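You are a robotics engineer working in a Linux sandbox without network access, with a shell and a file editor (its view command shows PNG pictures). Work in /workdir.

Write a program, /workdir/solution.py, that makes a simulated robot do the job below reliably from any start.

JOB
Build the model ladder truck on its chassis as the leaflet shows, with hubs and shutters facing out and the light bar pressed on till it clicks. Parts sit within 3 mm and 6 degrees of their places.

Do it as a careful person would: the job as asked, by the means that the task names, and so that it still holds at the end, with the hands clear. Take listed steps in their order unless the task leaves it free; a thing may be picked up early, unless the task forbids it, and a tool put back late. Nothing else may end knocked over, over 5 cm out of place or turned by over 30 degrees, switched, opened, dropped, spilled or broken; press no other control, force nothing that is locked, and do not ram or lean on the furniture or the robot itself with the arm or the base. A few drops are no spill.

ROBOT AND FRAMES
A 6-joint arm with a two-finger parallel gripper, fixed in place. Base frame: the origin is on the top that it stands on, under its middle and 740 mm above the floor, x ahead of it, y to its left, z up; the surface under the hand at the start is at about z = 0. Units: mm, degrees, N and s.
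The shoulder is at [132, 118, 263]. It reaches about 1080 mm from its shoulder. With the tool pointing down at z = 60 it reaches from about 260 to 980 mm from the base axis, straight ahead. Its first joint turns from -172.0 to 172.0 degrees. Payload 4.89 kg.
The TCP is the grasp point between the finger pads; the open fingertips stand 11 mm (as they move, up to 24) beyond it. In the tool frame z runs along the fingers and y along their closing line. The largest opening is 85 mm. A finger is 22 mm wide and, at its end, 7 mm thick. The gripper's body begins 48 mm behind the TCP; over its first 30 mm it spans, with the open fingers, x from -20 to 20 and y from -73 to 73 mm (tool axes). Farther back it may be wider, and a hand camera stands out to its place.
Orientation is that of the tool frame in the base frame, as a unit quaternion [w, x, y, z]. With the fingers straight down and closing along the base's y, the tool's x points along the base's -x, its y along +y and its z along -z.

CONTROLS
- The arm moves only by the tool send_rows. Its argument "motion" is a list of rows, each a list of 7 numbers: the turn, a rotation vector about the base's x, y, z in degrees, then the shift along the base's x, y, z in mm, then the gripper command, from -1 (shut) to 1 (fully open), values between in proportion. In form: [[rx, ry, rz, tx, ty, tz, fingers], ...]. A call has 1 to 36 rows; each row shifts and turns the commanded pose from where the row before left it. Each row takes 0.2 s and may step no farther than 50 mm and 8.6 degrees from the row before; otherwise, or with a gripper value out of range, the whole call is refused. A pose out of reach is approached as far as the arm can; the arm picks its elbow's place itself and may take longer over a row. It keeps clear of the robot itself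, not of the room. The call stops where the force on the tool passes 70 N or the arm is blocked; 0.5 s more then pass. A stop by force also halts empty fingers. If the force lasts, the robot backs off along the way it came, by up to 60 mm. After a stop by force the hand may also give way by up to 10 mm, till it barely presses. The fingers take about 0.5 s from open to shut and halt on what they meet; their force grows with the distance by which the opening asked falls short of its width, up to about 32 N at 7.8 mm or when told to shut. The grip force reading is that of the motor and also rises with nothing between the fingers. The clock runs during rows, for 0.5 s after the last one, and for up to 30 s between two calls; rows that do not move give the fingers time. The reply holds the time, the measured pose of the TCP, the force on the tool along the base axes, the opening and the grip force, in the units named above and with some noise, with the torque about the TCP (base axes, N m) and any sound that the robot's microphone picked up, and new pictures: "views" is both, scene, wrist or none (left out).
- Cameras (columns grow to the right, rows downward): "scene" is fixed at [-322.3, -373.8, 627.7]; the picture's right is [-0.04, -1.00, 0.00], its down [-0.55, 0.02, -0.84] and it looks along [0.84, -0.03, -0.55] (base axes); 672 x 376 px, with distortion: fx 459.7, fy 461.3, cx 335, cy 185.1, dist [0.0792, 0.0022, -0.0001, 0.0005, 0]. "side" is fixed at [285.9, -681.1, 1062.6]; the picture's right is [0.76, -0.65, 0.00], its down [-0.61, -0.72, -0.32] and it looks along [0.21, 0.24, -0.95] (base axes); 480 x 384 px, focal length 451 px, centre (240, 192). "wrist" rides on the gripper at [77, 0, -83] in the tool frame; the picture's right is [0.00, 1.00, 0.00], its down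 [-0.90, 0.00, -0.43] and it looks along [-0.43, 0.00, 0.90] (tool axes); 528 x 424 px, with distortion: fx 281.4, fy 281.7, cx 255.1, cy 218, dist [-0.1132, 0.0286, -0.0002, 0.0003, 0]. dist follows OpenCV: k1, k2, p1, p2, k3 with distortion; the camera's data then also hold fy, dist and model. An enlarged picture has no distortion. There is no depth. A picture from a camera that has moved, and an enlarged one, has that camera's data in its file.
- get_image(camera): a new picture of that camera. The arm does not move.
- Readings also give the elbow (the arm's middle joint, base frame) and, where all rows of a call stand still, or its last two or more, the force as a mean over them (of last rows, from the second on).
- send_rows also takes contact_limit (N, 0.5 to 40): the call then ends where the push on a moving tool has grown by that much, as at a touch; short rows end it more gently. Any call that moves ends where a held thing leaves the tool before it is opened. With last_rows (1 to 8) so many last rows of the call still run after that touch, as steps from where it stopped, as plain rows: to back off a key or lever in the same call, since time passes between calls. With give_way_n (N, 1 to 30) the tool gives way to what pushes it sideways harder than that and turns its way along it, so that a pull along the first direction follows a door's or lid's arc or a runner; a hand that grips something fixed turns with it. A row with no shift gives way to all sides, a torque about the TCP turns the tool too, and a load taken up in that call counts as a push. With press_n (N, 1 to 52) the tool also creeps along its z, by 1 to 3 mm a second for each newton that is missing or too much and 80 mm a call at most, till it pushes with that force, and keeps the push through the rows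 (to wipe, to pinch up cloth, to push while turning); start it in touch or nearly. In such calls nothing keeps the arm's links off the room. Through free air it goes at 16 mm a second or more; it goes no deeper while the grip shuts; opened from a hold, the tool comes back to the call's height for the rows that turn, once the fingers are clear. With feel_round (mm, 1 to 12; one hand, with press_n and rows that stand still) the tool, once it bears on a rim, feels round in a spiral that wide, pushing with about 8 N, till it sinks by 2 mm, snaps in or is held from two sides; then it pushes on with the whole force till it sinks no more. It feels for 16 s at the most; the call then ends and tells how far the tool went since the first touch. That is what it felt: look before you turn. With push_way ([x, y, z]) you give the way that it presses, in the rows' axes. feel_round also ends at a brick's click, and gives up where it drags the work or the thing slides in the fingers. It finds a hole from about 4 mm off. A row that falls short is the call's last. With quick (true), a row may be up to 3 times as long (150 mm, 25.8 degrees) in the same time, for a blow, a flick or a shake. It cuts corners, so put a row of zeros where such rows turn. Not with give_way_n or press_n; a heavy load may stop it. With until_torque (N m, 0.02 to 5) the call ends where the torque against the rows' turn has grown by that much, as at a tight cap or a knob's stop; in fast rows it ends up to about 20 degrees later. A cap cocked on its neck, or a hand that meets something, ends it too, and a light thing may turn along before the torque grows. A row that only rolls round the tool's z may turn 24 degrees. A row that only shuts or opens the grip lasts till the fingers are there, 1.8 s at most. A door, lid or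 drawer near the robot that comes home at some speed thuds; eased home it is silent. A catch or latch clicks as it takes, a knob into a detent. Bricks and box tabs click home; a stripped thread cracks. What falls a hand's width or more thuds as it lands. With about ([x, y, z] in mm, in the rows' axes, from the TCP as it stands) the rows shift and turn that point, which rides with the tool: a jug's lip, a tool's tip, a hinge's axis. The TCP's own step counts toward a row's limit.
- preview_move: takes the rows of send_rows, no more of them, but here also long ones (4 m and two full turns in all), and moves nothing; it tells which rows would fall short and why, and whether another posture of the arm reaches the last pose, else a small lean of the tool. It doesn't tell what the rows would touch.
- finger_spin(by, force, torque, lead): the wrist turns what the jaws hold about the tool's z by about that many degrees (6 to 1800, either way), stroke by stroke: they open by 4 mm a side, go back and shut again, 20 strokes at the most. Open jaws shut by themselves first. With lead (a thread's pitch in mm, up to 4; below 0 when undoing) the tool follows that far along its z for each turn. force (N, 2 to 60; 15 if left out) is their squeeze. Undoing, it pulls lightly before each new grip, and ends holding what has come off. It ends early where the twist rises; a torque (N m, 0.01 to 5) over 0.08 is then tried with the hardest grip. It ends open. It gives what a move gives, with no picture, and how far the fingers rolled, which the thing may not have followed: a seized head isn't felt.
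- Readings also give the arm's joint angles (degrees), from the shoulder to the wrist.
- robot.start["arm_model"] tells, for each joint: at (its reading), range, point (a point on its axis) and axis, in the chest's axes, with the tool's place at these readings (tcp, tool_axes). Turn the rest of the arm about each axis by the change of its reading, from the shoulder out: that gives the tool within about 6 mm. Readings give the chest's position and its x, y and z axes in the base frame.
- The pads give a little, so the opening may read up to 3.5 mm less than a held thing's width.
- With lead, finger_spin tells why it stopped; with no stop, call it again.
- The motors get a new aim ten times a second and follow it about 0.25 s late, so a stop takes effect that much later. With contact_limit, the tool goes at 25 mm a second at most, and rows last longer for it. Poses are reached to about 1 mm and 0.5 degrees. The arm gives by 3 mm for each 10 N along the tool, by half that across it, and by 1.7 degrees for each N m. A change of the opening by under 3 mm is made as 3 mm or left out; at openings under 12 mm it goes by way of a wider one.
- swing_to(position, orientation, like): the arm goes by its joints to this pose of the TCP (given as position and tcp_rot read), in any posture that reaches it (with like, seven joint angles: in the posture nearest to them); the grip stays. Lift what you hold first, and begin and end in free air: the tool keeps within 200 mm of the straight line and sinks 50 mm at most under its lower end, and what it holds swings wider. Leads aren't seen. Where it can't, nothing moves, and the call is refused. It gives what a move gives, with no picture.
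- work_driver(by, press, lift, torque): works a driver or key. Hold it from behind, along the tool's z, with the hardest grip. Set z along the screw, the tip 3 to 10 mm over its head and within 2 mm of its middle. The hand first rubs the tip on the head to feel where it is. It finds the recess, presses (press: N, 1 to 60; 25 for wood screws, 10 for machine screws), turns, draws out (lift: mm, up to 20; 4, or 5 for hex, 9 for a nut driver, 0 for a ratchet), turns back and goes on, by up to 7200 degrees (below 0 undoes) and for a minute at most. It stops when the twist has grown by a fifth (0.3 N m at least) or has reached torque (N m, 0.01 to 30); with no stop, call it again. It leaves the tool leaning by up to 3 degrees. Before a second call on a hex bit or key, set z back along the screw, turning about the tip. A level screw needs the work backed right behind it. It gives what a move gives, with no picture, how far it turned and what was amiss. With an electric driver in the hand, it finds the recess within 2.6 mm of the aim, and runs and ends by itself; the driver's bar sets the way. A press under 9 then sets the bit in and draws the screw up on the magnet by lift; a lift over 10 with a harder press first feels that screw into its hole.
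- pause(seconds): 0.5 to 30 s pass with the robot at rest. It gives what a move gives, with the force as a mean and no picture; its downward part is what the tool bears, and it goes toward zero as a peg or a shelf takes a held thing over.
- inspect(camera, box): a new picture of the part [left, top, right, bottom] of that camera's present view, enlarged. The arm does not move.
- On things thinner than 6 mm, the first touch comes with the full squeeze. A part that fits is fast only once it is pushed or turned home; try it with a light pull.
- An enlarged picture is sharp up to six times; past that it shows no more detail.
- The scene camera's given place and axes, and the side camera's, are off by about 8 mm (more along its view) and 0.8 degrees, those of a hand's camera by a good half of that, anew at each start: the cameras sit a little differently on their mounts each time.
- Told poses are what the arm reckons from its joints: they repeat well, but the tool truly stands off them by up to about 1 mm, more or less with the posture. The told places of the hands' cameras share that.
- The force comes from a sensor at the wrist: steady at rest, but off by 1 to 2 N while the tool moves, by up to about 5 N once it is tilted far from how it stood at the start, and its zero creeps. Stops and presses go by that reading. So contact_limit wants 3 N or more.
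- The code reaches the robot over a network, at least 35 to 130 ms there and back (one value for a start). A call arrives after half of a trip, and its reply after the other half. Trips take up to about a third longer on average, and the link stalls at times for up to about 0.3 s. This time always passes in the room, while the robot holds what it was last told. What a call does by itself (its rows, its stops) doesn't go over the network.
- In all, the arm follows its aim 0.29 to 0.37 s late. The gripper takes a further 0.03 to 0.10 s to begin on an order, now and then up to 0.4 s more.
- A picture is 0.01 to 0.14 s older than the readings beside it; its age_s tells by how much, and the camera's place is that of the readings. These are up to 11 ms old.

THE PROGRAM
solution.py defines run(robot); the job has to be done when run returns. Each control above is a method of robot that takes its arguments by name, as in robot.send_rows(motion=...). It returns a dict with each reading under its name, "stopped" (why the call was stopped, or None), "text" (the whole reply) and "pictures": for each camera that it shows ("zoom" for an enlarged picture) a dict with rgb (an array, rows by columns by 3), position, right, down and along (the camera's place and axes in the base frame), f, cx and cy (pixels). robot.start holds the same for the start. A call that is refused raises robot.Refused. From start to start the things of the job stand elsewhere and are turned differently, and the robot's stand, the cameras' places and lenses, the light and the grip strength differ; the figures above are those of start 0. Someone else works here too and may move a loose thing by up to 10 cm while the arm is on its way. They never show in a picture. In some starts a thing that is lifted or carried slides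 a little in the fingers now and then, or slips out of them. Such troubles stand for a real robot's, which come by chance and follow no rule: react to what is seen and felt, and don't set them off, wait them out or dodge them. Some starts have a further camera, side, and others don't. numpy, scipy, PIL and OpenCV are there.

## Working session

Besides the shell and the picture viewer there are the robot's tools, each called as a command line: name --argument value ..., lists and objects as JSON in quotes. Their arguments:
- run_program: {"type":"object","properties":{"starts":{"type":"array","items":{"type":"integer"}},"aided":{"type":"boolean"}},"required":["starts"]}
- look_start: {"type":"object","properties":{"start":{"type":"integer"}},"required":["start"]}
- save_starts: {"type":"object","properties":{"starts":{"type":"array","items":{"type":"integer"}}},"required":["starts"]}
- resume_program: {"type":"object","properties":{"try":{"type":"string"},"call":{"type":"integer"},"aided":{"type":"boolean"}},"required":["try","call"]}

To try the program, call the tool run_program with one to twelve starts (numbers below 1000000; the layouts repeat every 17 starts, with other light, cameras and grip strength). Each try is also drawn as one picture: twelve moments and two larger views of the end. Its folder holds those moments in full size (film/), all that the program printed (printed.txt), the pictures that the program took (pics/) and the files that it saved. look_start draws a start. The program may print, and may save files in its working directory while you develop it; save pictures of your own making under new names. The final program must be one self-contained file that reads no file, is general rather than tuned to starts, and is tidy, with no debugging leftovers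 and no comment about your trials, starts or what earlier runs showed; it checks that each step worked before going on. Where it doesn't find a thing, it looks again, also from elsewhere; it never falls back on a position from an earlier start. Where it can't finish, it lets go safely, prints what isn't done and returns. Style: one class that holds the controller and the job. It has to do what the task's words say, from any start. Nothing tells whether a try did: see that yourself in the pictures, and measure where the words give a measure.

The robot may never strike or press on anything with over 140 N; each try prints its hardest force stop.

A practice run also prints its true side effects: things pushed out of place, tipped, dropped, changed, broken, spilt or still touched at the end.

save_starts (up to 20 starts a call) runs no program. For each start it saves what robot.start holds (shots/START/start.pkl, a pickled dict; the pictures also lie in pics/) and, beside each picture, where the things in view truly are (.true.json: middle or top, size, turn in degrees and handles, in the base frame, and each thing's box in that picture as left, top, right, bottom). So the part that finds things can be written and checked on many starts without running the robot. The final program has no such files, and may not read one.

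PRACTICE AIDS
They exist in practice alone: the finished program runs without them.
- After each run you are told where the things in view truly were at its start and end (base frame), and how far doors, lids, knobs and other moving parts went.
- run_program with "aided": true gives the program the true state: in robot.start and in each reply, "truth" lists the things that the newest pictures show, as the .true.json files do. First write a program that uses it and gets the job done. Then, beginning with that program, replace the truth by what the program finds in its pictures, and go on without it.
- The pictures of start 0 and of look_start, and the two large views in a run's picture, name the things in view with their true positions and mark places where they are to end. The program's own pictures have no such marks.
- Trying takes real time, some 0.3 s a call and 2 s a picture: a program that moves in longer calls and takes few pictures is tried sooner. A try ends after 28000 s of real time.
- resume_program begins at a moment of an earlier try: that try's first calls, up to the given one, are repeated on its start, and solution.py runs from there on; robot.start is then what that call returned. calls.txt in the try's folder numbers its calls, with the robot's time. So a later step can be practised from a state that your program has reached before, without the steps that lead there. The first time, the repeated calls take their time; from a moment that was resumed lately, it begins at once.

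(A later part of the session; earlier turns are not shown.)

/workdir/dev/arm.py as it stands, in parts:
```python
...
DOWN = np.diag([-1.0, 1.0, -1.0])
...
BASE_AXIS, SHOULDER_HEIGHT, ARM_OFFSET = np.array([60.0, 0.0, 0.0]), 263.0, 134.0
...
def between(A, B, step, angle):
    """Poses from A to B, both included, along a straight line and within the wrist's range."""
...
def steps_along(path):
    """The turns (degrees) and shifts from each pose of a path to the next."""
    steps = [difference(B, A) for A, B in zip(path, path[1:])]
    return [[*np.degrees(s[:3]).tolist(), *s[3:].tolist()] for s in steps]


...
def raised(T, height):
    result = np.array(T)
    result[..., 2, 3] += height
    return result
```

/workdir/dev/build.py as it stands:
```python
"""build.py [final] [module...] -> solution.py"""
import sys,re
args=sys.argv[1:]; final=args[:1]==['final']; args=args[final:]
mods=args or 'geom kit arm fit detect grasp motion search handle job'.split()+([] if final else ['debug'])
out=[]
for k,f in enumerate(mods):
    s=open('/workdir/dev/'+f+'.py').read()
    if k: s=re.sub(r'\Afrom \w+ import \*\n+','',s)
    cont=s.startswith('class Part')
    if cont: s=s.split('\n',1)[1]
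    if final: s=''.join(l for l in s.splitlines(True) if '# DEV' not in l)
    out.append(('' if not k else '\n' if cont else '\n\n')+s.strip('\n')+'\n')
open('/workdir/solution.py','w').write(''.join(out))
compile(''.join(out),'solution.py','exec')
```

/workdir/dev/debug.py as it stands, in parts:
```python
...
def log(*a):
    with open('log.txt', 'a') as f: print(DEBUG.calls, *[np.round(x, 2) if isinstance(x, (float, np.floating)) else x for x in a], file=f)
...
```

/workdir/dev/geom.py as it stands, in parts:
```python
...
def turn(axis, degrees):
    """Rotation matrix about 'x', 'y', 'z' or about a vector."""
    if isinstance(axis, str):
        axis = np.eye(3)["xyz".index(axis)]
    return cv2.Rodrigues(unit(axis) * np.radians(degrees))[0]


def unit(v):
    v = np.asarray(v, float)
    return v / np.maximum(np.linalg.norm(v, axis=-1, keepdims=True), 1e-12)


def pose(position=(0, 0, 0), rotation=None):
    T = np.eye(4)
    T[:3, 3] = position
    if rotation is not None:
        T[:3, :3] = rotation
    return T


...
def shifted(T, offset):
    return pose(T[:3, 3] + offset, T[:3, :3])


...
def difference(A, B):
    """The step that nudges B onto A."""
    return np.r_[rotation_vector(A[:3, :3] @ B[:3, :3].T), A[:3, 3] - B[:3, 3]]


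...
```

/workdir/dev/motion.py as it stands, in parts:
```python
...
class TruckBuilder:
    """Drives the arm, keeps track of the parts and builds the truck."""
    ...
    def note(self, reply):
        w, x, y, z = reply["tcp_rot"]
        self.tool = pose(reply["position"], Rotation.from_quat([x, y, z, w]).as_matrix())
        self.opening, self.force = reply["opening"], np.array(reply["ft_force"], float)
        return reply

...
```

```bash
cd /workdir/runs/017_start1 && awk '($1>=328 && $1<=345) || ($1>=424 && $1<=458)' log.txt | cut -c1-150; python - <<'E'
import cv2,numpy as np
d='fits/'; import glob
fs=sorted(glob.glob(d+'04[236]*truck*'))+sorted(glob.glob(d+'0244*'))
print(fs)
cv2.imwrite('/workdir/pics/m.png',cv2.resize(np.hstack([cv2.imread(f)[:424,-528:] for f in fs]),None,fx=.7,fy=.7,interpolation=cv2.INTER_AREA))
E
```

```text
330       track 9 [-0.66  0.11 -0.32] [0.09 0.14 0.06] [0.06 0.06 0.05]
331 pick wheel r0.62 s0.64 c0.97 n145 [-0.05 -0.11  0.03  0.01 -0.    0.01] opening 41.7
332       track 1 [-0.54  0.05 -0.14] [ 0.08  0.14 -0.05] [0.06 0.06 0.05]
333       track 8 [-1.04 -0.25 -0.7 ] [ 0.08  0.14 -0.05] [0.06 0.06 0.05]
334       track 2 [-0.68 -0.43 -0.37] [ 0.02 -0.01 -0.05] [0.06 0.06 0.05]
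334   shut 27.7 of 28.0 at [-0.84 -0.24  0.37  0.01  0.02  0.05] [ 0.1 -2.1  1.4]
335       track 6 [-0.65 -0.11 -0.99] [ 0.08  0.14 -0.05] [0.06 0.06 0.05]
336   hold r0.55 s0.59 c0.93 n136 [ 0.19  0.   -0.41] [-0.    0.08  0.01] +- [0.6  0.94] [1.05] 27.7
338       track 24 [-0.53 -1.45 -0.37] [-0.13 -0.27 -0.1 ] [0.06 0.06 0.05]
339   hold r0.68 s0.69 c0.99 n78 [ 0.26  0.03 -0.43] [ 0.01 -0.38 -0.02] +- [0.76 1.11] [1.19] 27.7
339   truck s0.78 n692 [-0.11 -0.01  0.11 -0.05  0.02 -0.04]
340       track 1 [-0.73 -1.89  0.13] [ 0.03 -0.02 -0.03] [0.06 0.06 0.05]
341       track 11 [-0.73 -1.99  0.23] [ 0.03 -0.02 -0.03] [0.06 0.06 0.05]
342   hold r0.48 s0.51 c0.94 n75 [ 0.32  0.03 -0.28] [ 0.01  0.16 -0.02] +- [1.28 1.24] [1.86] 27.7
342   truck s0.76 n1308 [ 0.07 -0.14  0.28 -0.08  0.03  0.01]
343       track 1 [-0.93 -2.01  0.38] [-0.05  0.01 -0.01] [0.06 0.06 0.05]
343   at gate [ 2.09 -0.75 -0.37  0.03  0.05  0.01] [-1.  -0.6  1.3]
344       track 14 [ 0.28 -0.27 -0.11] [-0.05  0.01 -0.01] [0.1  0.1  0.05]
344   pushed, short -0.4 [-0.1 -0.1  0.4] [ 0.4  -0.39  0.11  0.03  0.05  0.01]
345       track 2 [ 0.17 -0.27 -0.21] [-0.05  0.01 -0.01] [0.1  0.1  0.05]
424       track 5 [-0.5  -0.62 -0.48] [-0.06 -0.22  0.23] [0.05 0.05 0.1 ]
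425   hold r0.64 s0.72 c0.88 n80 [ 0.73  0.04 -0.38] [0.01 1.58 0.01] +- [0.9  1.58] [2.17] 11.3
427       track 20 [-0.18 -2.12 -0.89] [-0.08 -0.09  0.19] [0.05 0.05 0.09]
428   hold r0.58 s0.65 c0.89 n41 [ 0.16 -0.03 -0.08] [-0.03  0.32  0.  ] +- [1.01 1.67] [2.78] 11.3
428   truck s0.66 n129 [ 0.89  0.71  0.08 -0.01  0.02  0.29]
428   host s0.73 n48 [ 0.08  0.15  0.   -0.   -0.    0.09]
429       track 1 [-0.38 -1.88 -0.87] [ 0.13  0.11 -0.2 ] [0.05 0.05 0.09]
430       track 11 [-0.18 -1.68 -0.57] [ 0.13  0.11 -0.2 ] [0.05 0.05 0.09]
431   hold r0.58 s0.64 c0.90 n42 [ 0.07  0.02 -0.13] [ 0.    0.19 -0.  ] +- [1.01 1.69] [2.64] 11.3
431   truck s0.52 n99 [-0.86  0.7  -0.03  0.   -0.01 -0.36]
431   host s0.36 n27 [-0.06 -0.01 -0.01  0.   -0.   -0.01]
432       track 1 [ 0.07 -2.21  0.47] [ 0.24  0.29 -0.35] [0.05 0.05 0.08]
432   at gate [-1.63 -1.44 -0.41 -0.07  0.38 -1.15] [-0.4 -1.3  1. ]
433       track 13 [ 0.18 -1.72 -0.01] [ 0.24  0.29 -0.35] [0.05 0.05 0.18]
433   touch, short 7.17 [-0.1 -1.   1.3] [-1.67 -1.1  -7.04 -0.07  0.38 -1.15]
434       track 16 [-0.33 -2.6  -0.01] [ 0.24  0.29 -0.35] [0.05 0.05 0.27]
434   pushed, short 6.77 [-0.6 -1.3  1.5] [-1.92 -2.06 -6.63 -0.07  0.38 -1.15]
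435       track 1 [-0.43 -1.61 -0.23] [ 0.24  0.29 -0.35] [0.05 0.05 0.26]
436   hold r0.62 s0.68 c0.91 n42 [ 0.13  0.   -0.2 ] [-0.    0.42  0.  ] +- [1.01 1.68] [2.63] 11.3
436   truck s0.49 n7 [ 3.54  1.48 -0.01 -0.    0.   -0.16]
436   host s0.21 n7 [ 0.02 -0.    0.    0.    0.   -0.  ]
437       track 1 [-0.33 -1.41  0.29] [-0.1  -0.02 -0.23] [0.05 0.05 0.21]
437 TROUBLE the arm stopped 1 mm short: out of reach
438       track 7 [-0.22 -1.54 -0.66] [-0.09 -0.02 -0.22] [0.05 0.05 0.17]
441       track 5 [-0.42 -1.28  0.06] [-0.14  0.08  0.07] [0.05 0.05 0.15]
442       track 4 [-0.12 -1.28 -0.24] [-0.1   0.19  0.06] [0.05 0.05 0.13]
443       track 8 [-0.02 -1.35 -0.01] [-0.1   0.19  0.06] [0.05 0.05 0.22]
443 put down bell 0 0.87 [-0.6 -1.2  0.3]
444       track 2 [-0.01 -1.29 -0.01] [-0.09  0.18  0.06] [0.05 0.05 0.18]
445       track 7 [-0.31 -0.63 -0.31] [-0.13  0.07  0.06] [0.05 0.05 0.16]
447       track 16 [-0.55 -1.92 -0.28] [0.09 0.23 0.06] [0.05 0.05 0.14]
450       track 12 [-0.16 -0.89 -0.11] [-0.02 -0.02 -0.08] [0.05 0.05 0.13]
451 examine bell r0.74 s0.75 c0.98 n346 lead inf [ 0.69  0.58 -1.36 -0.29 -0.08  0.17]
451   flat [ 0.   -0.08 -0.5  -0.49 -0.02 -0.  ]
451 plan w11+14 tip [0.  0.  7.8] dir [ 0.  0. -1.] lean 0 cost 3.45 
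454       track 34 [-1.89 -1.78 -1.2 ] [ 0.12 -0.03  0.13] [0.05 0.05 0.13]
455 pick bell r0.78 s0.80 c0.98 n185 [-0.39 -0.51  0.05  0.01 -0.01  0.01] opening 25.7
456       track 1 [-1.35 -1.8  -1.26] [ 0.12 -0.02  0.13] [0.05 0.05 0.13]
457       track 6 [-2.05 -1.9  -0.86] [ 0.12 -0.02  0.13] [0.05 0.05 0.12]
458       track 2 [-1.95 -1.91 -0.67] [ 0.11 -0.02  0.12] [0.05 0.05 0.11]
458   shut 11.3 of 11.2 at [-0.78  2.76  0.76  0.11 -0.04 -0.13] [-0.6 -1.5  1.3]
['fits/0428_truck.jpg', 'fits/0431_truck.jpg', 'fits/0436_truck.jpg', 'fits/0463_truck.jpg', 'fits/0244_hold_wheel.jpg']
```

View /workdir/pics/m.png

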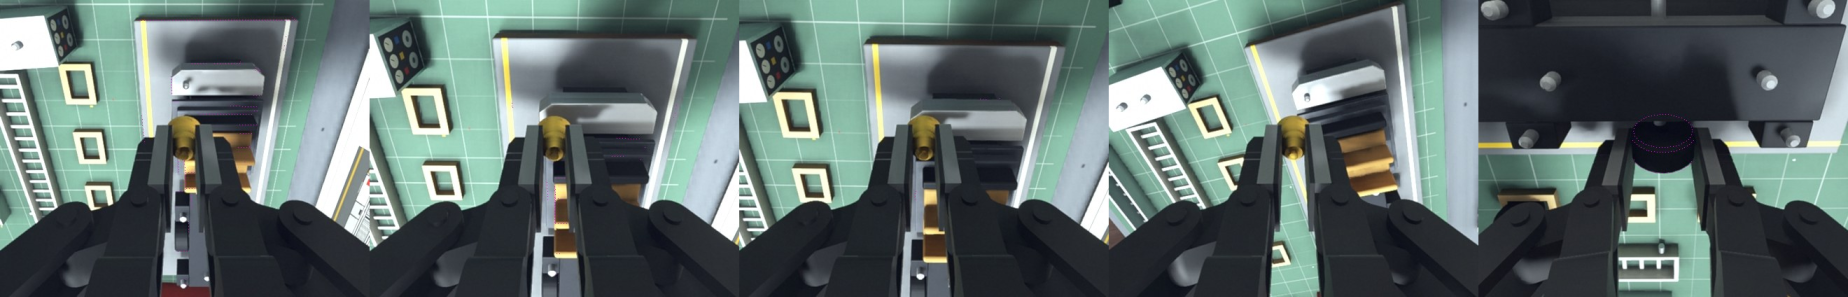

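```bash
cd /workdir && cat > dev/x_track.py <<'E'
from grasp import *
def run(robot):
    b=TruckBuilder(robot); cmd=b.tool
    def go(goal,step=26,n=None,pre=False,**k):
        nonlocal cmd
        path=between(cmd,goal,step,8.0) if n is None else [cmd]+[goal]*n
        rows=[[*s,1] for s in steps_along(path)]
        if pre: robot.preview_move(motion=rows)
        r=b.note(robot.send_rows(motion=rows,**k)); cmd=goal
        d=difference(b.tool,goal); rad=unit((goal[:3,3]-BASE_AXIS)*[1,1,0]); tan=np.cross([0,0,1],rad)
        return '%5.1f %4.1f %4.1f'%(d[3:]@tan,d[3:]@rad,d[5])
    for p,yaw,lean,pre in [((600,-400,150),-120,0,0),((650,-150,150),60,0,0),((450,-500,150),-150,0,1),((700,-300,150),90,0,1),((500,-550,150),90,35,0),((700,-300,150),-100,0,0),((600,-500,150),-100,0,0),((750,-200,150),-100,0,0),((750,-200,150),100,0,0)]:
        G=pose(p,turn('y',-lean)@turn('z',yaw)@DOWN)
        out=[go(G,pre=pre)]+[go(G,n=1) for _ in range(2)]+[go(G,n=10)]+[go(raised(G,-20),4)]+[go(shifted(G,[4,4,-20]),4),go(raised(G,-20),4)]
        log(p,yaw,' | '.join(out))
E
python dev/build.py geom kit arm fit detect grasp motion debug x_track
```

```text
(no output)
```

run_program --starts '[1]' --aided true

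```text
start 1: the program ran to its end; ended at 117 s after 65 calls; force stops 0; side effects: none; picture: runs/018_start1/film.png
truly, at the start (base frame, mm): model truck chassis middle [590.0, -358.0, 34.0], turned -45.0 degrees; model wheel middle [450.0, -364.0, 23.0], turned -45.0 degrees; model wheel middle [494.0, -408.0, 23.0], turned -45.0 degrees; model wheel middle [538.0, -452.0, 23.0], turned -45.0 degrees; model wheel middle [582.0, -496.0, 23.0], turned -45.0 degrees; silver bumper middle [447.0, -215.0, 18.0], turned -23.0 degrees; cab floor middle [409.0, -93.0, 24.0], turned -95.0 degrees; red cab shell middle [271.0, -155.0, 28.0], turned -153.0 degrees; white cab roof middle [336.0, -231.0, 18.0], turned 115.0 degrees; silver pump house middle [409.0, -287.0, 30.0], turned -45.0 degrees; blue water tank middle [848.0, -508.0, 26.0], turned -9.0 degrees; red side locker middle [784.0, -586.0, 23.0], turned -33.0 degrees; red side locker middle [712.0, -508.0, 23.0], turned 41.0 degrees; silver top deck middle [667.0, -627.0, 17.0], turned -45.0 degrees; yellow ladder pivot middle [559.0, -623.0, 24.0], turned -4.0 degrees; black ladder rest middle [347.0, -321.0, 22.0], turned -42.0 degrees
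truly, at the end (base frame, mm): model truck chassis middle [590.0, -358.0, 34.0], turned -45.0 degrees; model wheel middle [450.0, -364.0, 23.0], turned -45.0 degrees; model wheel middle [494.0, -408.0, 23.0], turned -45.0 degrees; model wheel middle [538.0, -452.0, 23.0], turned -45.0 degrees; model wheel middle [582.0, -496.0, 23.0], turned -45.0 degrees; silver bumper middle [447.0, -215.0, 18.0], turned -23.0 degrees; cab floor middle [409.0, -93.0, 24.0], turned -95.0 degrees; red cab shell middle [271.0, -155.0, 28.0], turned -153.0 degrees; white cab roof middle [336.0, -231.0, 18.0], turned 115.0 degrees; silver pump house middle [409.0, -287.0, 30.0], turned -45.0 degrees; blue water tank middle [848.0, -508.0, 26.0], turned -9.0 degrees; red side locker middle [784.0, -586.0, 23.0], turned -33.0 degrees; red side locker middle [712.0, -508.0, 23.0], turned 41.0 degrees; silver top deck middle [667.0, -627.0, 17.0], turned -45.0 degrees; yellow ladder pivot middle [559.0, -623.0, 24.0], turned -4.0 degrees; black ladder rest middle [347.0, -321.0, 22.0], turned -42.0 degrees
```

```bash
cd /workdir && cat runs/018_start1/log.txt
```

```text
0 (600, -400, 150) -120   0.7 -0.1 -1.5 |   0.6  0.0 -0.5 |   0.6  0.0 -0.5 |   0.6  0.0 -0.5 |   0.8  0.0 -1.0 |   0.7 -0.8 -0.9 |   0.6  0.0  0.1
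0 (650, -150, 150) 60   1.7  0.4  0.7 |   1.4  0.3  0.3 |   1.3  0.4  0.3 |   1.3  0.4  0.3 |   0.3  0.8  1.7 |   0.7  0.0  1.4 |   1.5  0.6  0.1
0 (450, -500, 150) -150   0.5  0.9 -0.8 |   0.6  0.9 -0.9 |   0.6  0.9 -0.9 |   0.6  0.9 -0.9 |   0.9  0.5 -0.5 |   0.6  0.9 -0.6 |   1.1  0.5 -0.8
0 (700, -300, 150) 90   1.6 -0.3  0.3 |   1.3 -0.3  0.5 |   1.3 -0.3  0.4 |   1.3 -0.3  0.4 |   1.6 -0.1  0.3 |   0.9 -0.3  0.1 |   1.4 -0.3  0.1
0 (500, -550, 150) 90   0.7 -1.2  0.1 |   1.1 -1.2  0.0 |   1.1 -1.2  0.0 |   1.1 -1.2  0.0 |   1.0 -1.5 -0.5 |   0.2 -1.1 -0.7 |   1.0 -1.2 -0.8
0 (700, -300, 150) -100   0.6 -0.7  0.0 |   0.6 -0.8  0.0 |   0.6 -0.8  0.0 |   0.5 -0.8  0.0 |   0.9 -0.5 -0.7 |   0.3 -0.6 -0.6 |   0.8 -0.5  0.4
0 (600, -500, 150) -100   0.9 -1.0 -0.1 |   0.9 -1.0 -0.2 |   0.9 -1.0 -0.2 |   0.9 -1.0 -0.2 |   1.1 -0.9 -0.6 |   0.2 -0.8 -0.7 |   1.0 -0.9  0.3
0 (750, -200, 150) -100   1.5 -1.2 -0.4 |   1.4 -1.3 -0.5 |   1.4 -1.3 -0.5 |   1.4 -1.3 -0.5 |   0.4 -0.1  0.8 |   0.9 -0.9 -0.1 |   1.5 -0.8 -0.8
0 (750, -200, 150) 100   1.8 -1.0 -1.0 |   1.8 -1.0 -1.1 |   1.8 -1.1 -1.1 |   1.8 -1.1 -1.1 |   1.8 -0.9 -0.6 |   1.0 -1.2 -0.8 |   1.1 -0.7 -0.9
```

```bash
cd /workdir; wc -l dev/*.py; cat dev/build.py
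```

```text
   128 dev/arm.py
    93 dev/base.py
    14 dev/build.py
    22 dev/dd.py
    31 dev/debug.py
   259 dev/detect.py
    70 dev/fit.py
   315 dev/geom.py
   164 dev/grasp.py
   167 dev/handle.py
    51 dev/job.py
   201 dev/kit.py
    30 dev/layouts.py
    19 dev/m_ch.py
    23 dev/m_p.py
    60 dev/meas.py
     8 dev/mont.py
   200 dev/motion.py
    75 dev/pmodels.py
    19 dev/rect.py
    13 dev/rr.py
   143 dev/search.py
    10 dev/t.py
    10 dev/t_mat.py
    23 dev/t_plan.py
    18 dev/x_inner.py
    19 dev/x_survey.py
    15 dev/x_track.py
  2200 total
"""build.py [final] [module...] -> solution.py"""
import sys,re
args=sys.argv[1:]; final=args[:1]==['final']; args=args[final:]
mods=args or 'geom kit arm fit detect grasp motion search handle job'.split()+([] if final else ['debug'])
out=[]
for k,f in enumerate(mods):
    s=open('/workdir/dev/'+f+'.py').read()
    if k: s=re.sub(r'\Afrom \w+ import \*\n+','',s)
    cont=s.startswith('class Part')
    if cont: s=s.split('\n',1)[1]
    if final: s=''.join(l for l in s.splitlines(True) if '# DEV' not in l)
    out.append(('' if not k else '\n' if cont else '\n\n')+s.strip('\n')+'\n')
open('/workdir/solution.py','w').write(''.join(out))
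compile(''.join(out),'solution.py','exec')
```

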